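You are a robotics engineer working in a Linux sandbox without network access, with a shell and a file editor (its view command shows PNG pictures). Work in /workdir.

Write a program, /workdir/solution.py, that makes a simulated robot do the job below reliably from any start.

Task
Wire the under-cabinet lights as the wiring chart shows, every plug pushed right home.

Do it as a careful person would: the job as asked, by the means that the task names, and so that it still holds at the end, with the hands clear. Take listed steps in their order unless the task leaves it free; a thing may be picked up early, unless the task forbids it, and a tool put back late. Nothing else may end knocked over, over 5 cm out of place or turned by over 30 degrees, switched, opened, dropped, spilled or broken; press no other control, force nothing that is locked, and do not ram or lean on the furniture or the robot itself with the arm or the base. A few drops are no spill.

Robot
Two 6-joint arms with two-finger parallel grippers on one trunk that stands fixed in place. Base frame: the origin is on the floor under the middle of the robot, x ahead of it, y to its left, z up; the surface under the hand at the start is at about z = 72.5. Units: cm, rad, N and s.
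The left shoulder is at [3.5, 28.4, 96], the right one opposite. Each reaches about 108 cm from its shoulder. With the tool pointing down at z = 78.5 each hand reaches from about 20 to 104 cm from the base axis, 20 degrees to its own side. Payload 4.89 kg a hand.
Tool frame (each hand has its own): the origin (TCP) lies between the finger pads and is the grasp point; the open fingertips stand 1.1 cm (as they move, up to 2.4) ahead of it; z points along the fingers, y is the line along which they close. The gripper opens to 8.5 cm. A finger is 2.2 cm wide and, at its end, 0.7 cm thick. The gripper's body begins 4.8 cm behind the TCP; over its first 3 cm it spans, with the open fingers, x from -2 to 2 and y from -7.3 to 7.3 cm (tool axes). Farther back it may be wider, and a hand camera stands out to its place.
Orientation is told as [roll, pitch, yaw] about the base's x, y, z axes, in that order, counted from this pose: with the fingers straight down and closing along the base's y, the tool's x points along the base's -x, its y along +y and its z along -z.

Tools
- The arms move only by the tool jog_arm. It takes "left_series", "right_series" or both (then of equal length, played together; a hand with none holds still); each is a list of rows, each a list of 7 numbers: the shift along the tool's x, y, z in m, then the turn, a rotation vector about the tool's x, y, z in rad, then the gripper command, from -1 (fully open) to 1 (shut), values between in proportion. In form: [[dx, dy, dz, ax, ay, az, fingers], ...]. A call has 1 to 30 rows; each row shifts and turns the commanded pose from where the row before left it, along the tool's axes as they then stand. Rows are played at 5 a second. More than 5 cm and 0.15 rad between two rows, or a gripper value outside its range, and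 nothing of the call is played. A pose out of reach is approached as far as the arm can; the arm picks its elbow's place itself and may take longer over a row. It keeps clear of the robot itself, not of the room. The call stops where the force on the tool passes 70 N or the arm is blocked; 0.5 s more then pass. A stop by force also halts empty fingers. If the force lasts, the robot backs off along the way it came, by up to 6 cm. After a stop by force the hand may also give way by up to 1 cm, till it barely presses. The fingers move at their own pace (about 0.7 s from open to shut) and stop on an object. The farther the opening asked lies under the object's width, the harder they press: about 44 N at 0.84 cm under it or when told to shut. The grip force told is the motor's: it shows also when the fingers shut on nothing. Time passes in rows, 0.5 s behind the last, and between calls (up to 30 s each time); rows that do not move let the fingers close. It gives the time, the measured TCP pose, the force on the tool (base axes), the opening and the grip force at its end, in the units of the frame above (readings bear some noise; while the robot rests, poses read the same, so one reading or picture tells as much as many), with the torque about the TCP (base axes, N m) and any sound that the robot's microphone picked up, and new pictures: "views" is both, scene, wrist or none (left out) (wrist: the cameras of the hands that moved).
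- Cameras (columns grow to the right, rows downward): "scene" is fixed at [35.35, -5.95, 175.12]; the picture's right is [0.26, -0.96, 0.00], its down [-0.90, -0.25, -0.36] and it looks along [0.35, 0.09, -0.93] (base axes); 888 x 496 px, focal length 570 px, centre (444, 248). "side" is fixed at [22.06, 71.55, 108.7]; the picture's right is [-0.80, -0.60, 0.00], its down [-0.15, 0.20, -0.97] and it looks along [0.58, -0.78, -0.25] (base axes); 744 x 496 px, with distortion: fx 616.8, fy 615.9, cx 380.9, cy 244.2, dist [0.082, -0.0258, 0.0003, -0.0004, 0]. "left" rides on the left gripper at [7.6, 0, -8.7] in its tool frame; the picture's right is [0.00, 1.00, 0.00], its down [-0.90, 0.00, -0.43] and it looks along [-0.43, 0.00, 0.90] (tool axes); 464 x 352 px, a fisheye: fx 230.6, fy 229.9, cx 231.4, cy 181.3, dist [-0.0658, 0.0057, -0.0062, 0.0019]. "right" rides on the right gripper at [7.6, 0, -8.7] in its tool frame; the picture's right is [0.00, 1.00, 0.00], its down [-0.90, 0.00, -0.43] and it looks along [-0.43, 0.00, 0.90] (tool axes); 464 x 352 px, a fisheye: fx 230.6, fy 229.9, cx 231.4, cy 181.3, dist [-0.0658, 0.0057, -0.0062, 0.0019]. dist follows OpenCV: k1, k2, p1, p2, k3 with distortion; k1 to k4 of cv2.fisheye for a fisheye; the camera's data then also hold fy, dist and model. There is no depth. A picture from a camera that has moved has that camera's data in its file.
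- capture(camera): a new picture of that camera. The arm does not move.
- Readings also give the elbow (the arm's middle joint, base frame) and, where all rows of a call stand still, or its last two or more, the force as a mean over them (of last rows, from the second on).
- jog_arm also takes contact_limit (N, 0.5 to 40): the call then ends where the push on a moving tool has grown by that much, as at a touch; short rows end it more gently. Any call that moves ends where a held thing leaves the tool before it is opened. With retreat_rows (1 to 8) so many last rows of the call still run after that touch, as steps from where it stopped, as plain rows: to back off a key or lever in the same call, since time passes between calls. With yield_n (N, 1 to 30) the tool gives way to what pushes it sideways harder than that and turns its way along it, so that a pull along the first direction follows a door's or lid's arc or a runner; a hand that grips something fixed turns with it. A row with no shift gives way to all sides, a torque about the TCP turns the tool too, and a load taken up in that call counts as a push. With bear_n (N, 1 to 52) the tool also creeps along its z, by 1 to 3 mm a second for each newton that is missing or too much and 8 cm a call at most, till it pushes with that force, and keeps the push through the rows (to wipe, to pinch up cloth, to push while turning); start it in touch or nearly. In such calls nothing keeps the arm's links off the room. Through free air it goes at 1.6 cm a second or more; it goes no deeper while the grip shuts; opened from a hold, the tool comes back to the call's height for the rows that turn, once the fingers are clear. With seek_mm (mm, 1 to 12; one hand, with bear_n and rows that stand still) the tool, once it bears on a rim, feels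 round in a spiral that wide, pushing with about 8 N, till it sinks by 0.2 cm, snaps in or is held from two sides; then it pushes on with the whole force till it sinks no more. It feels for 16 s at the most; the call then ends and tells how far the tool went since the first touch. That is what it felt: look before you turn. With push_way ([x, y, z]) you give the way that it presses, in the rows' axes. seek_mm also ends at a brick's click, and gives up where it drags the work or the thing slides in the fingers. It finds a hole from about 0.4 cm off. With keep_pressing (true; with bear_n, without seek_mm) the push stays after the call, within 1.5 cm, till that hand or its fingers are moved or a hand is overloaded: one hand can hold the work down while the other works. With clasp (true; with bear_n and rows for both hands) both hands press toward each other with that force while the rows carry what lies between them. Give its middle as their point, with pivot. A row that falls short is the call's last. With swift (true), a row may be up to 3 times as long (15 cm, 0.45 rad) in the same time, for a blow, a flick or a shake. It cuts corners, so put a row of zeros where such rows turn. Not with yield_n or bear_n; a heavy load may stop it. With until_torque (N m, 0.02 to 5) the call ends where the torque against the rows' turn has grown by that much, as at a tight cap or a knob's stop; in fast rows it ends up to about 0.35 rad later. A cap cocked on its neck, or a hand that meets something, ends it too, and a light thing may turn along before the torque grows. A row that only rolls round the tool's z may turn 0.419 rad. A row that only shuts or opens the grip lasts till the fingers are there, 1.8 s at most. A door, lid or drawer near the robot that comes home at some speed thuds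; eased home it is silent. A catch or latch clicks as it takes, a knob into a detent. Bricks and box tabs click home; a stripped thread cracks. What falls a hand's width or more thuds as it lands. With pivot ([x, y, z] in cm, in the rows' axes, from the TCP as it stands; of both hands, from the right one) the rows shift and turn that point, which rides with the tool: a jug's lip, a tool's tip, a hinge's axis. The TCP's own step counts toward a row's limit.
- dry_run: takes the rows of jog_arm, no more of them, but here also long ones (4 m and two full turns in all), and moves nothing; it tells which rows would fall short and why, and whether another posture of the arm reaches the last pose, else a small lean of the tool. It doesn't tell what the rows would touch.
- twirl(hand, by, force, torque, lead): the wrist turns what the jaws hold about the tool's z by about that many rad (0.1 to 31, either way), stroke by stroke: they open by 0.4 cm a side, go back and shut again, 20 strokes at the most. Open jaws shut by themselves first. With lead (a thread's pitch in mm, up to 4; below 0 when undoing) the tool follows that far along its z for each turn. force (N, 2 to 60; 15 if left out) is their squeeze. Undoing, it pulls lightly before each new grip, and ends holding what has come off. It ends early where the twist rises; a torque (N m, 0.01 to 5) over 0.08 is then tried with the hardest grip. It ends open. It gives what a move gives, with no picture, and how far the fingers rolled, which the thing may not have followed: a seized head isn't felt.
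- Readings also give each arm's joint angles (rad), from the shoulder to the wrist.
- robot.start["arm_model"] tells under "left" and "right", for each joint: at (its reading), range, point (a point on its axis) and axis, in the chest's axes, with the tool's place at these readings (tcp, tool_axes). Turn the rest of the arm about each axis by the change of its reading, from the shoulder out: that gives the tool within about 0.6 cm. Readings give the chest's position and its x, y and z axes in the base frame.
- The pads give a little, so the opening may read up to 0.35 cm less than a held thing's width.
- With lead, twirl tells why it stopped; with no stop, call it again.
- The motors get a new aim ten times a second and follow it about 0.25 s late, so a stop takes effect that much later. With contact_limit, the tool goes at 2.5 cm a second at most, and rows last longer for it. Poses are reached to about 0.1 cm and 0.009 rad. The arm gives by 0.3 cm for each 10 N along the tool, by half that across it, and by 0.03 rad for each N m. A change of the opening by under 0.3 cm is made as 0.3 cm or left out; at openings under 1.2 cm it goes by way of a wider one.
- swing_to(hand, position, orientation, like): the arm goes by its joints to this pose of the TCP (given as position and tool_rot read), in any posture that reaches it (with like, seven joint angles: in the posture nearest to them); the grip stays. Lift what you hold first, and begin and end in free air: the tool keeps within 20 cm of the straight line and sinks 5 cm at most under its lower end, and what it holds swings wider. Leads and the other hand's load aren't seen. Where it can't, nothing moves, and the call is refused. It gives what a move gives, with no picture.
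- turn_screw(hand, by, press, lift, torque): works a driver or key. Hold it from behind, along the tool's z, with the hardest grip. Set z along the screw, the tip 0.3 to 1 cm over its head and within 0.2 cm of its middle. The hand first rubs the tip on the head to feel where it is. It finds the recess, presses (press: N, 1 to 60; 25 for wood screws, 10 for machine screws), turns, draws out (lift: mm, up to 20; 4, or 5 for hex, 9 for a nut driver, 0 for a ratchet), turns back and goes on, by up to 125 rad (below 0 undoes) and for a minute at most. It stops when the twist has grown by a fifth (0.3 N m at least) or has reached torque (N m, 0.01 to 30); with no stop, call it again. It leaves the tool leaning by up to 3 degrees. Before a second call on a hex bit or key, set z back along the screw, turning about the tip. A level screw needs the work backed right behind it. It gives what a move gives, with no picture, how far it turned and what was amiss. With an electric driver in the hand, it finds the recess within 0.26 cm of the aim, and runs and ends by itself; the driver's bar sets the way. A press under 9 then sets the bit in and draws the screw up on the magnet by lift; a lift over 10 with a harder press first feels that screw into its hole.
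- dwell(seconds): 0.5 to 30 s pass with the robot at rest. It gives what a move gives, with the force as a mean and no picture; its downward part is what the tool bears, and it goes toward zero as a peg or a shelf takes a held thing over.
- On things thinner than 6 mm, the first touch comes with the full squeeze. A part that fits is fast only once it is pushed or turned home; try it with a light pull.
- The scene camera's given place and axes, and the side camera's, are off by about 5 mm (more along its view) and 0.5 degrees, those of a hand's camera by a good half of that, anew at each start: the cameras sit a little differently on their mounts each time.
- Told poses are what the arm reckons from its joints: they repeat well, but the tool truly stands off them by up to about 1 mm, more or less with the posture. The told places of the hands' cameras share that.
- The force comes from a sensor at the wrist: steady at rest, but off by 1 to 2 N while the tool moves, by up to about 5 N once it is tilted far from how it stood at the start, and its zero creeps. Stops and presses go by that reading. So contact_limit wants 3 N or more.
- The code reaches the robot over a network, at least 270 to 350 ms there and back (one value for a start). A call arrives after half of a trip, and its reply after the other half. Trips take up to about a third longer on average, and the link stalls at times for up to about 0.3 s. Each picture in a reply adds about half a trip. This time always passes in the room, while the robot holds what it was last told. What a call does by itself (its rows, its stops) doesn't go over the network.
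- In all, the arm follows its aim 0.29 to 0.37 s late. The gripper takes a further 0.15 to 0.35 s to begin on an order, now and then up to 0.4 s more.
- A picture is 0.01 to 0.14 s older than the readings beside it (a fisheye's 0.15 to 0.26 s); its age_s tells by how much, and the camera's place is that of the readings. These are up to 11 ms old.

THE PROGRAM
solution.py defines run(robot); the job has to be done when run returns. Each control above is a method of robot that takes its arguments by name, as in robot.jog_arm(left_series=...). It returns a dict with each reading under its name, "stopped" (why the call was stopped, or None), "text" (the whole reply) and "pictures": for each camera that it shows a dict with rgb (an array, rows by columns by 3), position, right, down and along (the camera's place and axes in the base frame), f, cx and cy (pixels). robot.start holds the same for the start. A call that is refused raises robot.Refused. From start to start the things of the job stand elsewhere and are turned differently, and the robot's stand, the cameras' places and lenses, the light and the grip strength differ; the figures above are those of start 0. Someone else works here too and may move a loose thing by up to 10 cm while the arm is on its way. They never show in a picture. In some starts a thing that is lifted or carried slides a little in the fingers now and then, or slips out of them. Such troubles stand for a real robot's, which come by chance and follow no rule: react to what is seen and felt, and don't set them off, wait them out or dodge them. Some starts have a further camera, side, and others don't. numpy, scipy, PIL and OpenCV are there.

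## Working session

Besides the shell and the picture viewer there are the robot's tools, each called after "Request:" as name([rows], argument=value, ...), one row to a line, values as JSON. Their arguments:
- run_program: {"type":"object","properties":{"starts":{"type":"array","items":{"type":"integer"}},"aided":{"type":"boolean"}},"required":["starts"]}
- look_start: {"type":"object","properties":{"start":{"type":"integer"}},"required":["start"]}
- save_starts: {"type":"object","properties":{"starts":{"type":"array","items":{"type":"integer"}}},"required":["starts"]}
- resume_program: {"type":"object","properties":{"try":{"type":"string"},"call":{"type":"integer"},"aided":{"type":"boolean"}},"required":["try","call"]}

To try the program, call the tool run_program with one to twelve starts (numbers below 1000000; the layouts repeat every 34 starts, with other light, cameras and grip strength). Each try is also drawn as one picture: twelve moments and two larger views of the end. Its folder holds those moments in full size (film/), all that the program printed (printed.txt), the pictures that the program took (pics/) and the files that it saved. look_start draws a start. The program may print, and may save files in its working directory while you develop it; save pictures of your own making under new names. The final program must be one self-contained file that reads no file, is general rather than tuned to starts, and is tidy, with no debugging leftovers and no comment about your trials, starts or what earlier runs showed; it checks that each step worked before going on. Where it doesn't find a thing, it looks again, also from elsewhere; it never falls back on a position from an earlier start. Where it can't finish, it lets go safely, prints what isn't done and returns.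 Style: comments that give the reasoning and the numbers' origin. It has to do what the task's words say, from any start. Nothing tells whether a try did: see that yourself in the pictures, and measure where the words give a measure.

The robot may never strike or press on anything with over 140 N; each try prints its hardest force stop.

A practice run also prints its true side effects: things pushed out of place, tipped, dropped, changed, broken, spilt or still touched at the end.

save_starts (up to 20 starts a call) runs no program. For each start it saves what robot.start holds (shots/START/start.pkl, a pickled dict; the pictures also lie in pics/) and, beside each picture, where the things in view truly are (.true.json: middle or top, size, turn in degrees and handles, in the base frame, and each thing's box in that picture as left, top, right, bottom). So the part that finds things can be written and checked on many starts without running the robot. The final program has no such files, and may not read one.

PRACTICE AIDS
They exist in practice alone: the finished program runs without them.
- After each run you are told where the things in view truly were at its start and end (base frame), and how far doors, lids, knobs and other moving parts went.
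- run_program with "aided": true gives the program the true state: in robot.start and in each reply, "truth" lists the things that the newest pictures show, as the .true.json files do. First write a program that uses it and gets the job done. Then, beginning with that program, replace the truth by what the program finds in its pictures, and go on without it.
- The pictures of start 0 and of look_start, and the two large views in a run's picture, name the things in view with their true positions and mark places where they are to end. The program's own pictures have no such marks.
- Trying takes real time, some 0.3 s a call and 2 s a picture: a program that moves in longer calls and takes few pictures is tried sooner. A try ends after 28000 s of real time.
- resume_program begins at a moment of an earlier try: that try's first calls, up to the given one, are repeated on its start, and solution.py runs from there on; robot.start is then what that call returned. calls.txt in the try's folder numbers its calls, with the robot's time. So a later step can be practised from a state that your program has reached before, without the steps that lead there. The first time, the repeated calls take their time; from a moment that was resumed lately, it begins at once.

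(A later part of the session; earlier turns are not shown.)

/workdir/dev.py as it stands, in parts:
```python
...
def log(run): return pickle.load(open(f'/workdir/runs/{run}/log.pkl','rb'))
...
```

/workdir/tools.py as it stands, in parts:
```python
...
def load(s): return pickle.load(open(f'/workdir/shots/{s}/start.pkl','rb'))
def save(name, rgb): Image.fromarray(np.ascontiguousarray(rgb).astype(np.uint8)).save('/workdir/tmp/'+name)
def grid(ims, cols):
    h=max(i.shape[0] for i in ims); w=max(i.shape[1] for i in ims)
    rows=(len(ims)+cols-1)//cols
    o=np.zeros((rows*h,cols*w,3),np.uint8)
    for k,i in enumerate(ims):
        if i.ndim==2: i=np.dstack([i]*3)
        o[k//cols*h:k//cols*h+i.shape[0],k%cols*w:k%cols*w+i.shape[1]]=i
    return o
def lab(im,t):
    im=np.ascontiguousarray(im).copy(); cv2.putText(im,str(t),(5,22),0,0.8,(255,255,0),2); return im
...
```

```bash
cd /workdir && cut -c1-210 runs/010_start2/trace.txt | head -120
```

```text
   18 c15 calib [(array([83.  ,  0.41, 72.45]), (0.0002), array([-0.086, -0.203, -0.182, -0.001,  0.005,  0.002]), 16, (0.38)), (array([82.89,  0.36, 72.53]), (0.003), array([-0.01 , -0.048, -0.183, -0.004,  0.
   25 c21 survey 0 4 margin 2.7 b5[.87 .91] r7[.98 .97] w5[.96 .96] w4[.94 .94] w6[.93 .94]
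   36 c28 survey 1 8 margin 2.8 b5[.84 .86] r9[.97 .98] w5[.96 .96] w4[.94 .95] w6[.93 .94]
   36 c29 MOVE black [77.8 23.2 73.2] -0.25 -> 0 left Grasp(entry=0, aside=0.0, cost=(0.0), covered=False) cost 3.4
   48 c32 close [77.13 23.6  74.47] -0.17 moved [-0.63  0.42  1.31] match 0.86 err(-0.74 0.38 1.37 a3 tilt 90)
   56 c35 touch 74.90
   60 c37 grip 1.24 [76.78 23.6  74.97 -0.    0.   -0.16] [-2.  -0.8 -0.2] 31.9 err(-0.69 0.08 1.37 a-1 tilt 90)
   71 c42 peek [([81.0, 19.1, 75.7], -91.0, 91)] [ 7.993e+01  1.915e+01  7.750e+01 -4.000e-03  0.000e+00 -5.000e-03]
   75 c43 poke (0.0, 0.0) short 0.24 off [-0.09 -0.06  0.    0.02 -0.  ] [-25.3  -2.3   2.2] False True
   87 c52 survey 2 4 margin 1.8 b9[.76 .74@0-0.9] r8[.98 .98] w5[.95 .94] w6[.95 .95] w4[.94 .93]
   97 c59 survey 3 8 margin 1.9 b8[.74@0-0.7 .77] r9[.98 .98] w5[.93 .94] w6[.93 .94] w5[.95 .95]
   97 c60 MOVE black [78.3 16.  73. ] 0.11 -> 1 left Grasp(entry=0, aside=0.0, cost=(0.0), covered=False) cost 1.2
  108 c63 close [77.43 15.96 74.16] 0.12 moved [-0.86 -0.05  1.11] match 0.83 err(-0.86 0.16 1.06 a-0 tilt 90)
  115 c66 touch 74.90
  118 c68 grip 1.20 [77.2  15.89 75.01  0.   -0.    0.12] [-1.5 -0.7 -0.7] 32.2 err(-0.87 0.06 1.06 a-0 tilt 90)
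  130 c73 peek [([81.1, 11.5, 75.7], -90.0, 90)] [ 7.998e+01  1.156e+01  7.757e+01 -2.000e-03  5.000e-03  0.000e+00]
  134 c74 poke (0.0, 0.0) short 0.21 off [-0.09 -0.07  0.    0.02 -0.  ] [-25.7  -2.2   2.2] False True
  145 c83 survey 4 4 margin 1.8 b7[.81@1-0.5 .76@0-0.8] r9[.95 .98] w5[.97 .96] w4[.95 .93] w6[.93 .95]
  156 c90 survey 5 8 margin 2.5 b8[.83@1-0.5 .74@0-0.6] r11[.96 .98] w4[.94 .93] w6[.92 .94] w5[.96 .95]
  156 c91 MOVE red [74.3  6.7 73.1] -0.32 -> 3 left Grasp(entry=0, aside=0.0, cost=(0.0), covered=False) cost 4.1
  167 c94 close [74.37  6.71 73.25] -0.33 moved [ 0.11 -0.01  0.16] match 0.98 err(0.03 0.13 0.15 a-1 tilt 90)
  174 c97 touch 74.90
  178 c99 grip 1.24 [74.13  6.79 75.   -0.    0.   -0.33] [-1.2 -0.4  0. ] 31.5 err(-0.03 -0.00 0.15 a0 tilt 90)
  190 c104 peek [([80.2, 0.4, 75.7], -90.0, 90)] [7.997e+01 3.600e-01 7.759e+01 3.000e-03 2.000e-03 4.000e-03]
  194 c105 poke (0.0, 0.0) short 0.19 off [-0.1  0.  -0.   0.   0. ] [ 1.9 -1.9 -1.1] True False
  211 c113 press 0.72 [ 0.38 -0.15 -0.14  0.    0.03 -0.  ] [-32.4   0.8   3.9] True
  222 c122 survey 6 4 margin 1.4 b9[.76@0-0.9 .78@1-0.6] r8[.95@3+0.0 .96] w7[.77 .97] w4[.94 .94] w6[.94 .95]
  233 c129 survey 7 8 margin 2.8 b9[.73@0-0.7 .80@1-0.5] r9[.96 .96@3+0.0] w5[.94 .94] w6[.94 .93] w7[.96 .78]
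  233 c130 MOVE red [76.9 12.2 73.1] 0.5 -> 2 left Grasp(entry=-1, aside=0.35, cost=(5.023869243997712), covered=True) cost 6.3
  245 c133 close [77.09 12.32 73.13] 0.5 moved [0.19 0.09 0.01] match 0.97 err(0.27 0.10 0.03 a-0 tilt 90)
  252 c136 touch 74.91
  256 c138 grip 1.24 [ 7.682e+01  1.214e+01  7.496e+01 -0.000e+00  1.000e-02  5.100e-01] [-0.1 -2.3 -0.5] 32.6 err(0.22 0.01 0.03 a-0 tilt 90)
  270 c144 peek [([80.2, 7.6, 75.7], -90.0, 90)] [ 8.002e+01  7.640e+00  7.755e+01  2.000e-03  3.000e-03 -2.000e-03]
  274 c145 poke (0.0, 0.0) short 0.10 off [-0.07  0.03  0.    0.02 -0.  ] [-17.8  -0.4   4.2] False False
  291 c153 press 0.72 [ 0.38 -0.17 -0.4   0.    0.03 -0.01] [-33.6  -0.4  -0.1] False
  301 c162 survey 8 4 margin 2.0 r7[.98 .96@3+0.0] w4[.94 .93] w9[.76 .96] w7[.93 .93]
  313 c169 survey 9 8 margin 2.3 r7[.96@3+0.0 .98] w4[.94 .94] w8[.77 .95] w7[.94 .94]
  313 c170 MOVE red [68.5 17.5 73.2] 1.45 -> 2 left Grasp(entry=0, aside=0.0, cost=(0.0), covered=False) cost 1.6
  324 c173 close [68.57 17.63 73.22] 1.44 moved [0.1  0.12 0.07] match 0.98 err(0.14 -0.06 0.12 a1 tilt 90)
  331 c176 touch 74.89
  334 c178 grip 1.24 [ 6.850e+01  1.735e+01  7.500e+01 -0.000e+00  1.000e-02  1.450e+00] [-0.8 -0.7 -0.5] 31.7 err(0.23 -0.04 0.12 a-0 tilt 90)
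  350 c184 peek [([80.1, 7.6, 75.8], -90.0, 90)] [ 7.999e+01  7.570e+00  7.763e+01  0.000e+00 -2.000e-03  0.000e+00]
  354 c185 poke (0.0, 0.0) short 0.05 off [-0.1   0.05  0.    0.01 -0.  ] [-16.8   0.2   3.3] False False
  371 c193 press 0.68 [ 0.27 -0.13 -0.3   0.    0.03 -0.  ] [-32.7  -0.3   2. ] False
  383 c202 survey 10 4 margin 1.5 r9[.97@2-0.1 .96@3-0.1] w4[.95 .92] w6[.86 .96] w5[.94 .94]
  394 c209 survey 11 8 margin 2.6 r9[.98@2-0.1 .96@3-0.0] w4[.93 .94] w6[.93 .94] w5[.87 .95]
  415 c215 press 0.64 [ 0.19 -0.1  -0.33  0.    0.03  0.  ] [-31.9   0.3   0.9] False
  427 c224 survey 12 4 margin 2.0 r8[.96@3+0.1 .96@2-0.2] w4[.93 .95] w6[.86 .96] w5[.93 .95]
  439 c231 survey 13 8 margin 2.7 r9[.98@2-0.1 .97@3+0.1] w4[.94 .94] w6[.95 .93] w5[.88 .96]
  458 c237 press 0.6 [ 0.14 -0.05 -0.32  0.    0.03 -0.  ] [-31.9  -1.1   1.5] False
  469 c246 survey 14 4 margin 2.4 r7[.96@2-0.2 .96@3+0.0] w6[.94 .94] w6[.89 .96] w4[.94 .94]
  479 c253 survey 15 8 margin 2.2 r9[.96@3+0.0 .96@2-0.0] w5[.93 .94] w6[.94 .93] w5[.89 .96]
  498 c259 press 0.16 [-0.4  -0.04 -0.32  0.    0.04 -0.  ] [-6.7 -1.1  1.4] False
  509 c268 survey 16 4 margin 1.7 r8[.96@2-0.3 .96@3+0.1] w4[.94 .95] w7[.94 .94] w6[.96 .87]
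  520 c275 survey 17 8 margin 2.1 r9[.97@2-0.0 .96@3+0.1] w5[.94 .94] w7[.94 .94] w5[.88 .96]
  540 c281 press 0.6 [ 0.17 -0.18 -0.71  0.    0.06 -0.01] [-31.7  -1.4   1.9] False
  551 c290 survey 18 4 margin 2.7 r8[.96@2-0.2 .96@3+0.0] w4[.95 .93] w5[.94 .94] w6[.96 .86]
  563 c297 survey 19 8 margin 2.7 r9[.97@2-0.1 .96@3+0.1] w5[.95 .93] w6[.94 .95] w5[.96 .88]
  583 c303 press 0.56 [ 0.11 -0.17 -0.72  0.    0.06 -0.  ] [-32.5  -0.6   1.6] False
  594 c312 survey 20 4 margin 2.8 r7[.95@3+0.0 .96@2-0.2] w4[.95 .93] w5[.94 .94] w6[.87 .96]
  606 c319 survey 21 8 margin 3.0 r9[.96@3+0.1 .97@2-0.1] w4[.94 .93] w6[.95 .94] w5[.87 .96]
  628 c325 press 0.2 [-0.36 -0.15 -0.69  0.    0.06 -0.  ] [-8.1  0.   1.4] False
  640 c334 survey 22 4 margin 2.6 r8[.96@3+0.1 .94@2-0.4] w4[.96 .94] w6[.96 .88] w6[.96 .96]
  651 c341 survey 23 8 margin 2.5 r9[.97@2-0.2 .96@3+0.1] w4[.94 .95] w6[.95 .95] w6[.89 .96]
  672 c347 press 0.6 [ 0.23 -0.24 -1.17  0.01  0.08 -0.01] [-31.5   2.2   0.9] False
  684 c356 survey 24 4 margin 1.9 r8[.96@3+0.1 .95@2-0.3] w6[.95 .95] w4[.93 .95] w6[.97 .85]
  695 c363 survey 25 8 margin 2.5 r9[.97@2-0.2 .97@3+0.1] w4[.93 .93] w6[.94 .94] w6[.85 .96]
  717 c369 press 0.56 [ 0.15 -0.23 -1.17  0.01  0.08 -0.01] [-30.7   2.2   2.2] False
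  729 c378 survey 26 4 margin 1.9 r7[.96@3-0.0 .95@2-0.4] w6[.96 .94] w6[.96 .88] w4[.92 .95]
  742 c385 survey 27 8 margin 2.4 r8[.97@2-0.2 .96@3+0.1] w5[.93 .94] w6[.94 .95] w6[.96 .88]
  763 c391 press 0.2 [-0.38 -0.2  -1.02  0.01  0.07 -0.01] [-7.6 -1.1  1.3] False
  776 c400 survey 28 4 margin 1.0 r8[.96@3+0.0 .94@2-0.4] w4[.93 .95] w6[.95 .96] w6[.96 .87]
  788 c407 survey 29 8 margin 2.3 r9[.96@2-0.2 .96@3+0.1] w4[.93 .95] w6[.95 .94] w5[.96 .87]
  808 c413 press 0.6 [ 0.29 -0.19 -1.3   0.    0.08 -0.01] [-32.3   2.3   2.1] False
  819 c422 survey 30 4 margin 1.4 r7[.95@2-0.3 .96@3-0.0] w6[.96 .86] w6[.95 .93] w4[.94 .94]
  831 c429 survey 31 8 margin 2.9 r8[.96@3+0.1 .97@2-0.1] w5[.94 .94] w6[.94 .95] w5[.87 .96]
  851 c435 press 0.56 [ 0.25 -0.17 -1.34  0.    0.07 -0.01] [-31.8   0.6   1.5] False
  863 c444 survey 32 4 margin 1.3 r6[.95@3-0.0 .95@2-0.3] w6[.94 .94] w4[.94 .92] w6[.94 .86]
  874 c451 survey 33 8 margin 2.3 r6[.96@3+0.1 .97@2-0.0] w4[.93 .94] w6[.94 .94] w5[.96 .88]
  895 c457 press 0.52 [ 0.18 -0.13 -1.44  0.01  0.07 -0.01] [-32.    0.7   1.2] False
  907 c466 survey 34 4 margin 2.6 r6[.96@3+0.1 .95@2-0.3] w6[.95 .85] w6[.94 .94] w4[.95 .94]
  918 c473 survey 35 8 margin 2.6 r6[.96@3+0.1 .97@2-0.1] w5[.93 .95] w5[.95 .86] w6[.94 .94]
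  938 c479 press 0.16 [-0.42 -0.11 -1.37  0.01  0.07 -0.01] [-7.8  0.9  2.4] False
  951 c488 survey 36 4 margin 2.0 r7[.96@3+0.1 .95@2-0.3] w6[.94 .90] w4[.94 .95] w6[.95 .94]
  962 c495 survey 37 8 margin 2.4 r7[.96@3+0.2 .97@2-0.1] w6[.94 .94] w4[.95 .94] w6[.95 .90]
  983 c501 press 0.56 [ 0.22 -0.21 -1.84  0.01  0.08 -0.01] [-32.3   1.9   1.8] False
  996 c510 survey 38 4 margin 2.5 r6[.96@3+0.1 .95@2-0.3] w6[.85 .95] w6[.94 .95] w4[.93 .94]
 1008 c517 survey 39 8 margin 2.7 r7[.96@3+0.2 .97@2-0.1] w6[.95 .86] w6[.94 .94] w4[.94 .93]
 1030 c523 press 0.56 [ 0.14 -0.19 -1.83  0.01  0.09 -0.01] [-30.7   0.4   1.6] False
 1042 c532 survey 40 4 margin 1.6 r6[.94@2-0.4 .96@3+0.1] w4[.95 .93] w6[.95 .85] w5[.94 .95]
 1054 c539 survey 41 8 margin 1.9 r7[.96@3+0.2 .97@2-0.2] w4[.93 .94] w5[.95 .87] w5[.94 .93]
 1080 c545 press 0.52 [ 0.54 -0.11 -1.75  0.01  0.08 -0.01] [-16.6   0.8   0.9] False
 1092 c554 survey 42 4 margin 2.9 r8[.97 .96@3+0.2] w5[.96 .91] w4[.94 .94] w5[.96 .94]
 1104 c561 survey 43 8 margin 2.8 b55[.58@1-0.9 .67@0-0.7] r11[.96 .97@3+0.3] w4[.94 .94] w5[.90 .96] w6[.95 .94]
 1104 c562 MOVE white [ 73.4 -19.7  73.2] 0.03 -> 6 right Grasp(entry=0, aside=0.0, cost=(0.0), covered=False) cost 10.1
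 1116 c565 close [ 73.25 -19.76  73.67] 0.02 moved [-0.16 -0.03  0.45] match 0.96 err(-0.16 -0.06 0.57 a0 tilt 90)
 1122 c568 touch 74.85
 1126 c570 grip 1.24 [ 7.292e+01 -1.971e+01  7.490e+01 -0.000e+00 -0.000e+00  2.000e-02] [-0.9  0.3  1.4] 31.6 err(-0.15 0.04 0.57 a0 tilt 90)
 1140 c576 peek [([80.4, -11.1, 75.8], -90.0, 90)] [ 7.996e+01 -1.104e+01  7.747e+01 -5.000e-03  2.000e-03  9.000e-03]
 1145 c577 poke (0.0, 0.0) short 0.08 off [ 0.06  0.   -0.    0.01  0.  ] [-17.2  -0.6   2.5] False True
 1156 c586 survey 44 4 margin 2.8 r7[.96@3+0.2 .97] w4[.94 .97@6-0.0] w6[.94 .95] w6[.80 .91]
 1168 c593 survey 45 8 margin 3.5 b51[.59@1-0.9 .69@0-0.6] r9[.96@3+0.1 .96] w4[.94@6-0.0 .94] w5[.93 .95] w7[.71 .90]
 1168 c594 MOVE white [ 72.2 -29.8  73.3] -0.52 -> 9 right Grasp(entry=0, aside=0.0, cost=(0.0), covered=False) cost 6.2
 1179 c597 close [ 72.1 -29.8  73.6] -0.52 moved [-0.06  0.05  0.27] match 0.96 err(-0.09 -0.05 0.40 a-1 tilt 89)
 1185 c600 touch 74.84
 1189 c602 grip 1.24 [ 71.88 -29.67  74.97   0.    -0.    -0.52] [-0.1  0.  -0.7] 31.6 err(-0.05 0.08 0.40 a0 tilt 89)
 1204 c608 peek [([80.3, -40.5, 75.8], -90.0, 88)] [ 8.003e+01 -4.044e+01  7.761e+01  2.000e-03  0.000e+00  2.000e-03]
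 1208 c609 poke (0.0, 0.0) short -0.03 off [0.04 0.03 0.   0.01 0.  ] [-14.3   0.7   2.2] False True
 1220 c618 survey 46 4 margin 13.3 r7[.97 .96@3+0.1] w4[.96@6+0.0 .92@9-0.2] w6[.96 .89] w4[.84 .90]
 1231 c625 survey 47 8 margin 55.1 b54[.61@1-1.0 .68@0-0.6] r10[.96@3+0.2 .96] w4[.92@9-0.4 .95@6-0.0] w5[.95 .88] w5[.84 .90]
 1231 c626 MOVE white [ 73.5 -25.7  73.2] 0.25 -> 8 right Grasp(entry=0, aside=0.0, cost=(0.0), covered=False) cost 3.5
 1242 c629 close [ 73.32 -25.66  73.66] 0.25 moved [-0.17 -0.01  0.42] match 0.85 err(-0.06 0.06 0.56 a0 tilt 90)
 1249 c632 touch 74.85
 1253 c634 grip 1.24 [ 73.07 -25.73  74.9    0.     0.     0.25] [-0.5 -0.2  0. ] 31.7 err(-0.06 0.06 0.56 a0 tilt 90)
 1265 c639 peek [([80.3, -31.1, 75.7], -90.0, 90)] [ 7.998e+01 -3.096e+01  7.746e+01 -6.000e-03 -7.000e-03  4.000e-03]
 1270 c640 poke (0.0, 0.0) short 0.15 off [ 0.03 -0.01 -0.    0.    0.  ] [ 4.   0.6 -2.4] True False
 1286 c648 press 0.64 [ 0.29  0.09 -0.37  0.    0.02  0.02] [-32.1  -1.3   2.3] True
 1297 c657 survey 48 4 margin 54.5 r7[.96@3+0.1 .97] w5[.93@9-0.2 .96@6+0.0] w4[.93 .94@8-0.2] w6[.96 .89]
 1309 c664 survey 49 8 margin 35.3 b55[.60@1-1.0 .67@0-0.7] r10[.96@3+0.2 .97] w5[.95@6-0.0 .92@9-0.3] w4[.93@8-0.2 .93] w5[.96 .89]
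 1309 c665 MOVE white [ 71.  -15.8  73.2] 0.54 -> 5 right Grasp(entry=0, aside=0.35, cost=(0.35), covered=True) cost 1.5
```

```bash
cd /workdir && cut -c1-170 runs/010_start2/trace.txt | tail -n +121 | grep -v -e close -e touch | head -60; python - <<'E'
import pickle
L=pickle.load(open('runs/010_start2/log.pkl','rb'))
for i in (105,145,146,147,148,153):
    n,k,r=L[i]; print(i,n,{a:b for a,b in k.items() if 'series' not in a}, r.get('stopped'), r.get('heard'), r.get('left_position'), r.get('left_force'), [(t['centre'],t['yaw'],t['tilt']) for t in (r['truth']['things'] if isinstance(r.get('truth'),dict) else r.get('truth',[])) if t['name']=='red plug'])
E
```

```text
 1331 c673 grip 1.24 [ 70.68 -15.93  74.88  -0.     0.     0.53] [-0.9  0.2 -0.3] 31.9 err(0.06 0.07 0.33 a0 tilt 90)
 1349 c680 peek [([80.3, -7.5, 75.7], -90.0, 90)] [ 7.989e+01 -7.470e+00  7.742e+01 -5.000e-03 -2.000e-03  2.000e-03]
 1353 c681 poke (0.0, 0.0) short -0.02 off [ 0.04  0.01 -0.    0.01  0.  ] [-12.3   0.4   1.2] False True
 1366 c690 survey 50 4 margin 54.3 r7[.96@3+0.2 .97] w5[.94@8-0.1 .95@5-0.1] w4[.97@6-0.0 .94@9-0.1] w6[.90 .81]
 1378 c697 survey 51 8 margin 15.1 b52[.59@1-1.1 .69@0-0.6] r9[.96@3+0.2 .97] w5[.93@8-0.2 .95@5-0.0] w4[.96@6-0.0 .93@9-0.3] w5[.90 .81]
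 1378 c698 MOVE white [ 71.5 -10.2  73.2] -0.1 -> 7 right Grasp(entry=-2, aside=0.0, cost=(2.3), covered=True) cost 6.2
 1400 c706 grip 1.24 [ 71.12 -10.23  74.9   -0.     0.    -0.1 ] [-1.2  0.2 -0.1] 31.6 err(-0.00 0.11 0.43 a0 tilt 90)
 1418 c713 peek [([80.2, -21.6, 75.7], -90.0, 91)] [ 7.997e+01 -2.150e+01  7.743e+01  4.000e-03 -2.000e-03  5.000e-03]
 1423 c714 poke (0.0, 0.0) short 0.01 off [ 0.01 -0.02  0.    0.01  0.  ] [-15.    0.6   2.5] False True
 1436 c723 survey 52 4 margin 9.7 r7[.96@3+0.1 .97] w5[.96@5-0.1 .96@8-0.1] w5[.96@6-0.0 .92@9-0.0] w5[.92@7-0.2 .92]
 1448 c730 survey 53 8 margin 6.8 b53[.55@1-0.8 .67@0-0.7] r9[.97@3+0.1 .97] w5[.93@8-0.2 .96@5-0.0] w4[.91@9-0.2 .94@6-0.1] w4[.92 .92@7-0.2]
 1448 c731 MOVE white [72.4 -0.4 73.1] 0.74 -> 4 right Grasp(entry=-2, aside=0.0, cost=(2.3), covered=True) cost 3.3
 1472 c739 grip 1.24 [72.22 -0.74 74.92  0.    0.    0.75] [-0.6 -0.4 -0.4] 31.9 err(-0.15 0.13 0.32 a1 tilt 90)
 1487 c745 peek [([80.4, -3.9, 75.7], -90.0, 90)] [ 7.991e+01 -3.850e+00  7.750e+01  4.000e-03 -5.000e-03  6.000e-03]
 1491 c746 poke (0.0, 0.0) short 0.47 off [0.04 0.01 0.   0.   0.  ] [-1.5 -0.2 -0.9] True False
 1508 c754 press 0.76 [ 0.53  0.07 -0.36  0.    0.02  0.  ] [-32.5  -1.1   2.1] True
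 1519 c763 survey 54 4 margin 55.0 r7[.95@3+0.2 .97] w5[.90@4-0.2 .95@7-0.3] w5[.96@5+0.1 .95@8-0.1] w4[.96@6+0.0 .93@9-0.2]
 1530 c770 survey 55 8 margin 55.0 b54[.63@1-0.8 .67@0-0.7] r10[.96@3+0.2 .96] w5[.94@4-0.0 .93@7-0.2] w5[.95@5+0.0 .93@8-0.2] w5[.94@6-0.1 .93@9-0.3]
 1530 c771 MOVE red [80.8  9.6 73.2] -0.1 -> 2 left Grasp(entry=-4, aside=0.35, cost=(30.855311306174453), covered=True) cost 32.0
 1550 c777 grip 0.16 [71.13  8.49 75.01  0.    0.    0.28] [ 0.3  0.7 -1.3] 30.6 err(-9.29 1.79 3.21 a24 tilt 90)
 1561 c782 HEARD thud
 1564 c787 survey 56 4 margin 54.9 r5[.96@3+0.1 .97] w5[.94@7-0.3 .93@4-0.3] w5[.96@5-0.0 .97@8-0.1] w5[.94@9-0.2 .94@6+0.0]
 1575 c794 survey 57 8 margin 15.2 b48[.68@0-0.6 .69@1-0.2] r5[.97@3+0.1 .97] w5[.94@4-0.0 .93@7-0.2] w5[.94@8-0.2 .95@5-0.1] w4[.95@9-0.2 .93@6+0.0]
 1575 c795 MOVE red [54.2 10.9 73.2] 2.07 -> 2 left Grasp(entry=0, aside=0.0, cost=(0.0), covered=False) cost 2.0
 1599 c803 grip 1.24 [ 5.432e+01  1.081e+01  7.498e+01 -1.000e-02  0.000e+00  2.060e+00] [-0.2  0.8 -1.2] 31.8 err(0.27 -0.05 -0.07 a-1 tilt 101)
 1619 c809 peek [([80.0, 7.6, 76.0], -86.0, 101)] [8.007e+01 7.610e+00 7.754e+01 2.000e-03 3.000e-03 2.000e-03]
 1623 c810 poke (0.0, 0.0) short 0.54 off [-0.02 -0.06  0.    0.    0.  ] [-2.2  1.4 -2.2] True False
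 1640 c818 press 0.0 [ 1.54 -0.05 -0.68  0.01  0.02  0.  ] [-0.2  0.3 -1.4] False
 1656 c827 survey 58 4 margin 54.7 r8[.95 .97@3-0.1] w5[.96@4-0.1 .94@7-0.3] w5[.96@5+0.1 .95@8-0.1] w5[.93@9-0.1 .94@6+0.1]
 1667 c834 survey 59 8 margin 54.8 r8[.96 .96@3+0.0] w5[.96@4-0.0 .92@7-0.3] w5[.95@5-0.0 .92@8-0.2] w4[.93@9-0.3 .92@6-0.0]
 1667 c835 MOVE red [79.7  6.5 73.1] -0.72 -> 2 left Grasp(entry=0, aside=0.0, cost=(0.0), covered=False) cost 1.0
 1684 c840 SETBACK a finger came down on something
 1699 c852 survey 60 4 margin 53.8 r7[.96 .97@3-0.0] w6[.94@4-0.2 .94@7-0.2] w6[.96@5+0.0 .97@8-0.2] w5[.95@9-0.1 .96@6-0.1]
 1710 c859 survey 61 8 margin 13.3 r8[.97 .97@3+0.1] w5[.95@4-0.1 .95@7-0.2] w5[.95@5-0.0 .94@8-0.3] w4[.94@6-0.1 .94@9-0.3]
 1710 c860 MOVE red [79.1  6.1 73.1] -0.86 -> 2 left Grasp(entry=0, aside=0.0, cost=(0.0), covered=False) cost 6.1
 1726 c865 SETBACK a finger came down on something
 1740 c877 survey 62 4 margin 54.5 r7[.97@3+0.0 .96] w6[.93@7-0.2 .95@4-0.1] w5[.96@5+0.0 .94@8-0.1] w4[.95@9-0.1 .95@6-0.1]
 1751 c884 survey 63 8 margin 13.7 r8[.97 .97@3+0.0] w5[.95@4-0.1 .93@7-0.2] w5[.94@8-0.2 .95@5-0.0] w4[.96@9-0.3 .93@6-0.1]
 1751 c885 MOVE red [79.   6.  73.2] -0.86 -> 2 left Grasp(entry=0, aside=0.0, cost=(0.0), covered=False) cost 11.1
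 1775 c892 grip 0.20 [76.07  9.09 75.01  0.   -0.   -0.62] [-0.6  0.6 -1.2] 31.8 err(-4.11 0.45 0.27 a9 tilt 90)
 1789 c902 survey 64 4 margin 54.8 r6[.96@3-0.0 .97] w5[.94@4-0.1 .93@7-0.2] w5[.96@8-0.3 .94@5+0.0] w4[.93@9-0.2 .95@6-0.1]
 1800 c909 survey 65 8 margin 16.4 r7[.97 .97@3-0.0] w5[.94@4-0.1 .94@7-0.2] w5[.95@5+0.1 .93@8-0.3] w4[.94@6-0.1 .94@9-0.3]
 1800 c910 MOVE red [75.9  9.3 73.1] -0.4 -> 2 left Grasp(entry=0, aside=0.0, cost=(0.0), covered=False) cost 1.1
 1822 c918 grip 1.20 [75.8   9.4  74.96  0.   -0.   -0.41] [-0.2  0.2 -1.3] 31.8 err(0.12 0.01 0.09 a-0 tilt 90)
 1833 c923 peek [([80.3, 7.6, 75.7], -90.0, 90)] [ 8.002e+01  7.590e+00  7.751e+01  5.000e-03 -2.000e-03 -2.000e-03]
 1837 c924 poke (0.0, 0.0) short -0.09 off [-0.08  0.02  0.01  0.01 -0.  ] [-10.3   1.2   0.9] False True
 1849 c933 survey 66 4 margin 54.8 r6[.97@2-0.3 .97@3-0.1] w5[.95@4-0.2 .93@7-0.2] w5[.96@5+0.0 .95@8-0.1] w4[.93@9-0.2 .96@6-0.0]
 1860 c940 survey 67 8 margin 16.0 r7[.97@2-0.0 .97@3+0.0] w5[.92@7-0.2 .96@4-0.0] w5[.93@8-0.2 .95@5-0.1] w4[.93@9-0.3 .94@6-0.1]
105 jog_arm {'contact_limit': 20} stopped in row 15 (left hand): the force on the tool changed by as much as was asked; the commanded pose now lies on the row's line, as far along as the tool got None [81.21, 0.31, 77.58] [1.9, -1.9, -1.1] [([76.9, 12.1, 73.1], -61.0, 90), ([81.4, 0.3, 75.7], -90.0, 90)]
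145 jog_arm {'contact_limit': 20} None None [81.3, 7.54, 77.57] [-17.8, -0.4, 4.2] [([81.4, 7.5, 75.7], -90.0, 89), ([81.7, 0.3, 75.6], -90.0, 92)]
146 jog_arm {} None None [81.29, 7.54, 77.57] [1.2, -0.4, 1.2] [([81.4, 7.5, 75.7], -90.0, 90), ([81.7, 0.3, 75.6], -90.0, 92)]
147 jog_arm {} None None [81.18, 7.55, 77.49] [-0.6, -0.9, 0.0] [([81.4, 7.6, 75.7], -92.0, 89), ([81.7, 0.3, 75.6], -90.0, 92)]
148 jog_arm {} None None [81.17, 7.59, 85.4] [-1.7, -0.8, -1.1] [([81.4, 7.6, 75.7], -92.0, 89), ([81.7, 0.3, 75.6], -90.0, 92)]
153 jog_arm {'contact_limit': 40} None None [79.03, 7.44, 76.88] [-33.6, -0.4, -0.1] [([81.5, 7.5, 75.6], -90.0, 92), ([81.7, 0.3, 75.6], -90.0, 92)]
```

```bash
cd /workdir && cat > sheet.py <<'E'
import sys,glob
from tools import *
run=sys.argv[1]; idx=[int(a) for a in sys.argv[2:]]
fs=sorted(glob.glob(f'runs/{run}/plan*.png'))
if idx: fs=[fs[i] for i in idx]
save('a.png',grid([np.array(Image.open(f)) for f in fs],2 if len(fs)<=8 else 3))
E
python sheet.py 010_start2 4 6 8 10 42 48 56 66
```

```text
(no output)
```

View /workdir/tmp/a.png

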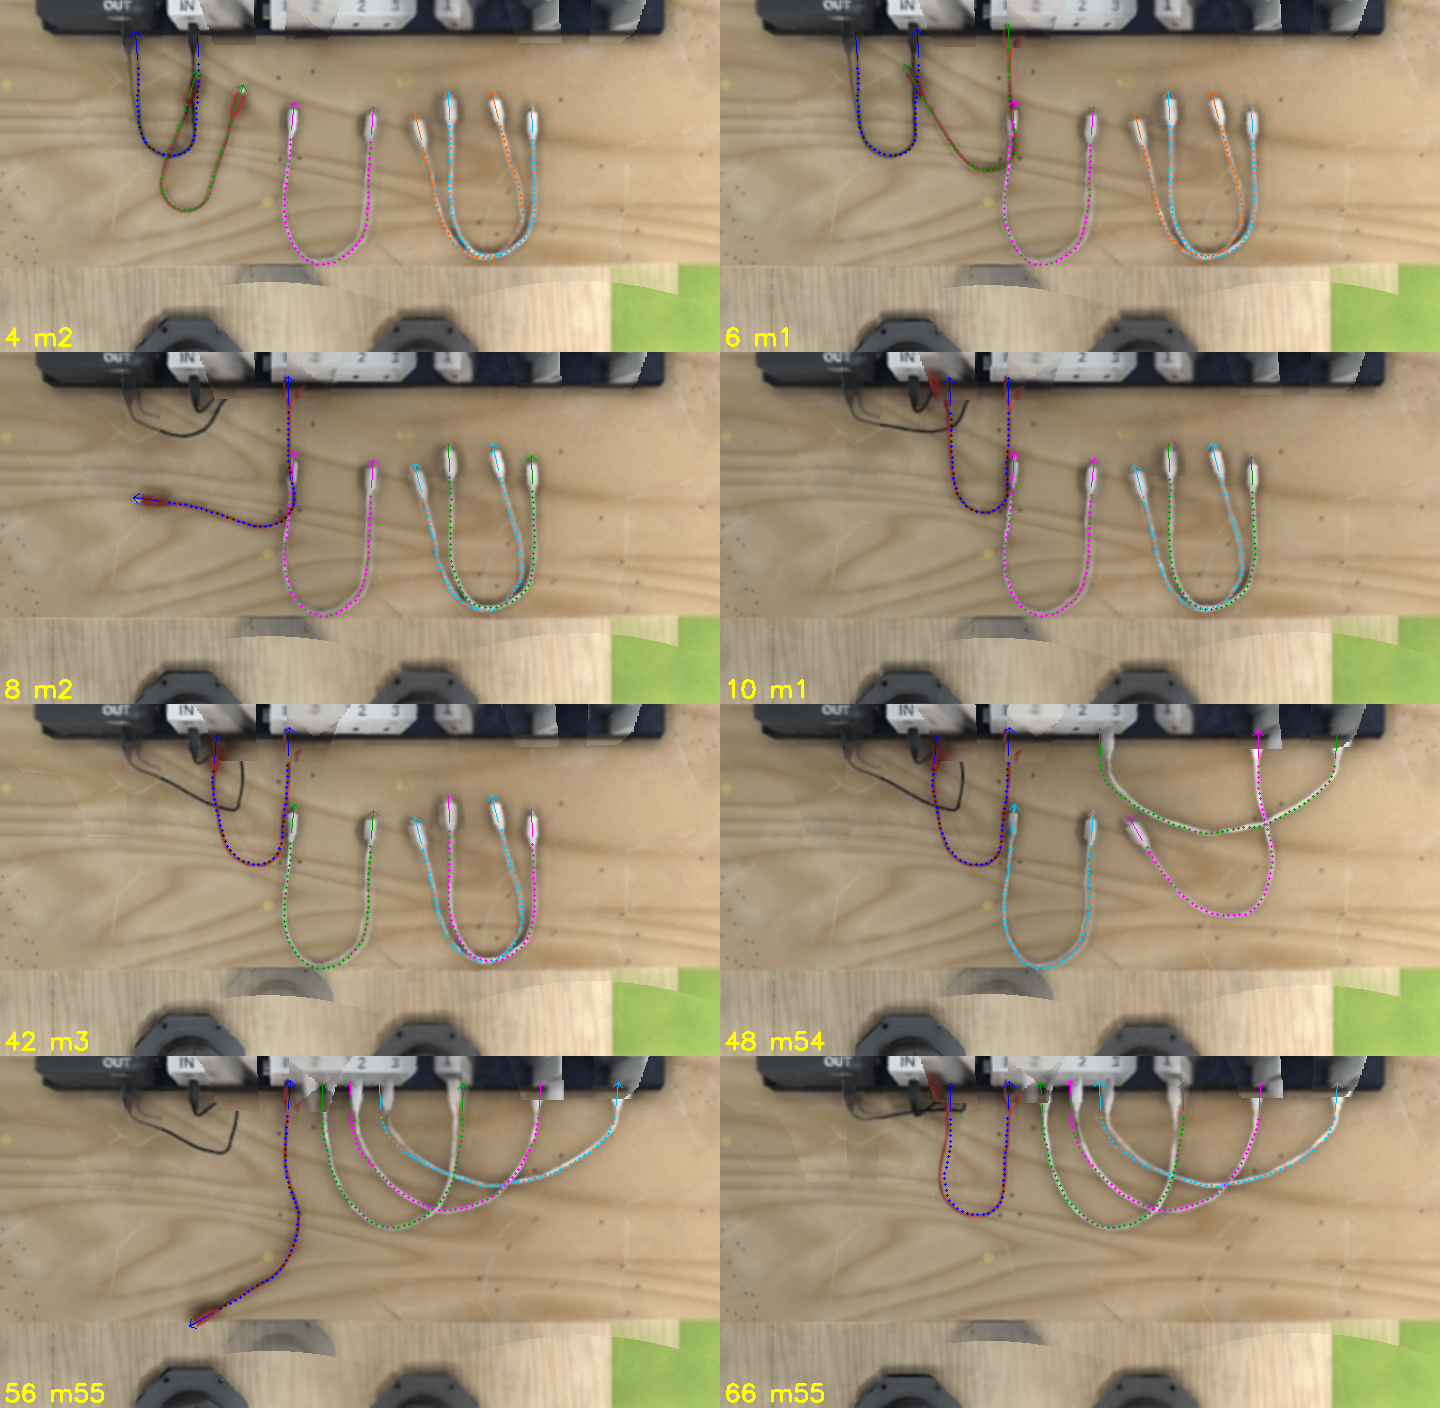

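```bash
cd /workdir && cat > v3.py <<'E'
from dev import *
L=log(sys.argv[1]); idx=[int(a) for a in sys.argv[2:]]
ims=[]
for i in idx:
    while L[i][0]!='capture': i-=1
    p=list(L[i][2]['pictures'].values())[0]
    ims.append(lab(cv2.resize(p['rgb'][130:300,150:315],None,fx=2.8,fy=2.8,interpolation=cv2.INTER_CUBIC),i))
save('a.png',grid(ims,4))
E
python v3.py 010_start2 42 73 104 144 576 608 809 923 32 63 133 565
```

```text
(no output)
```

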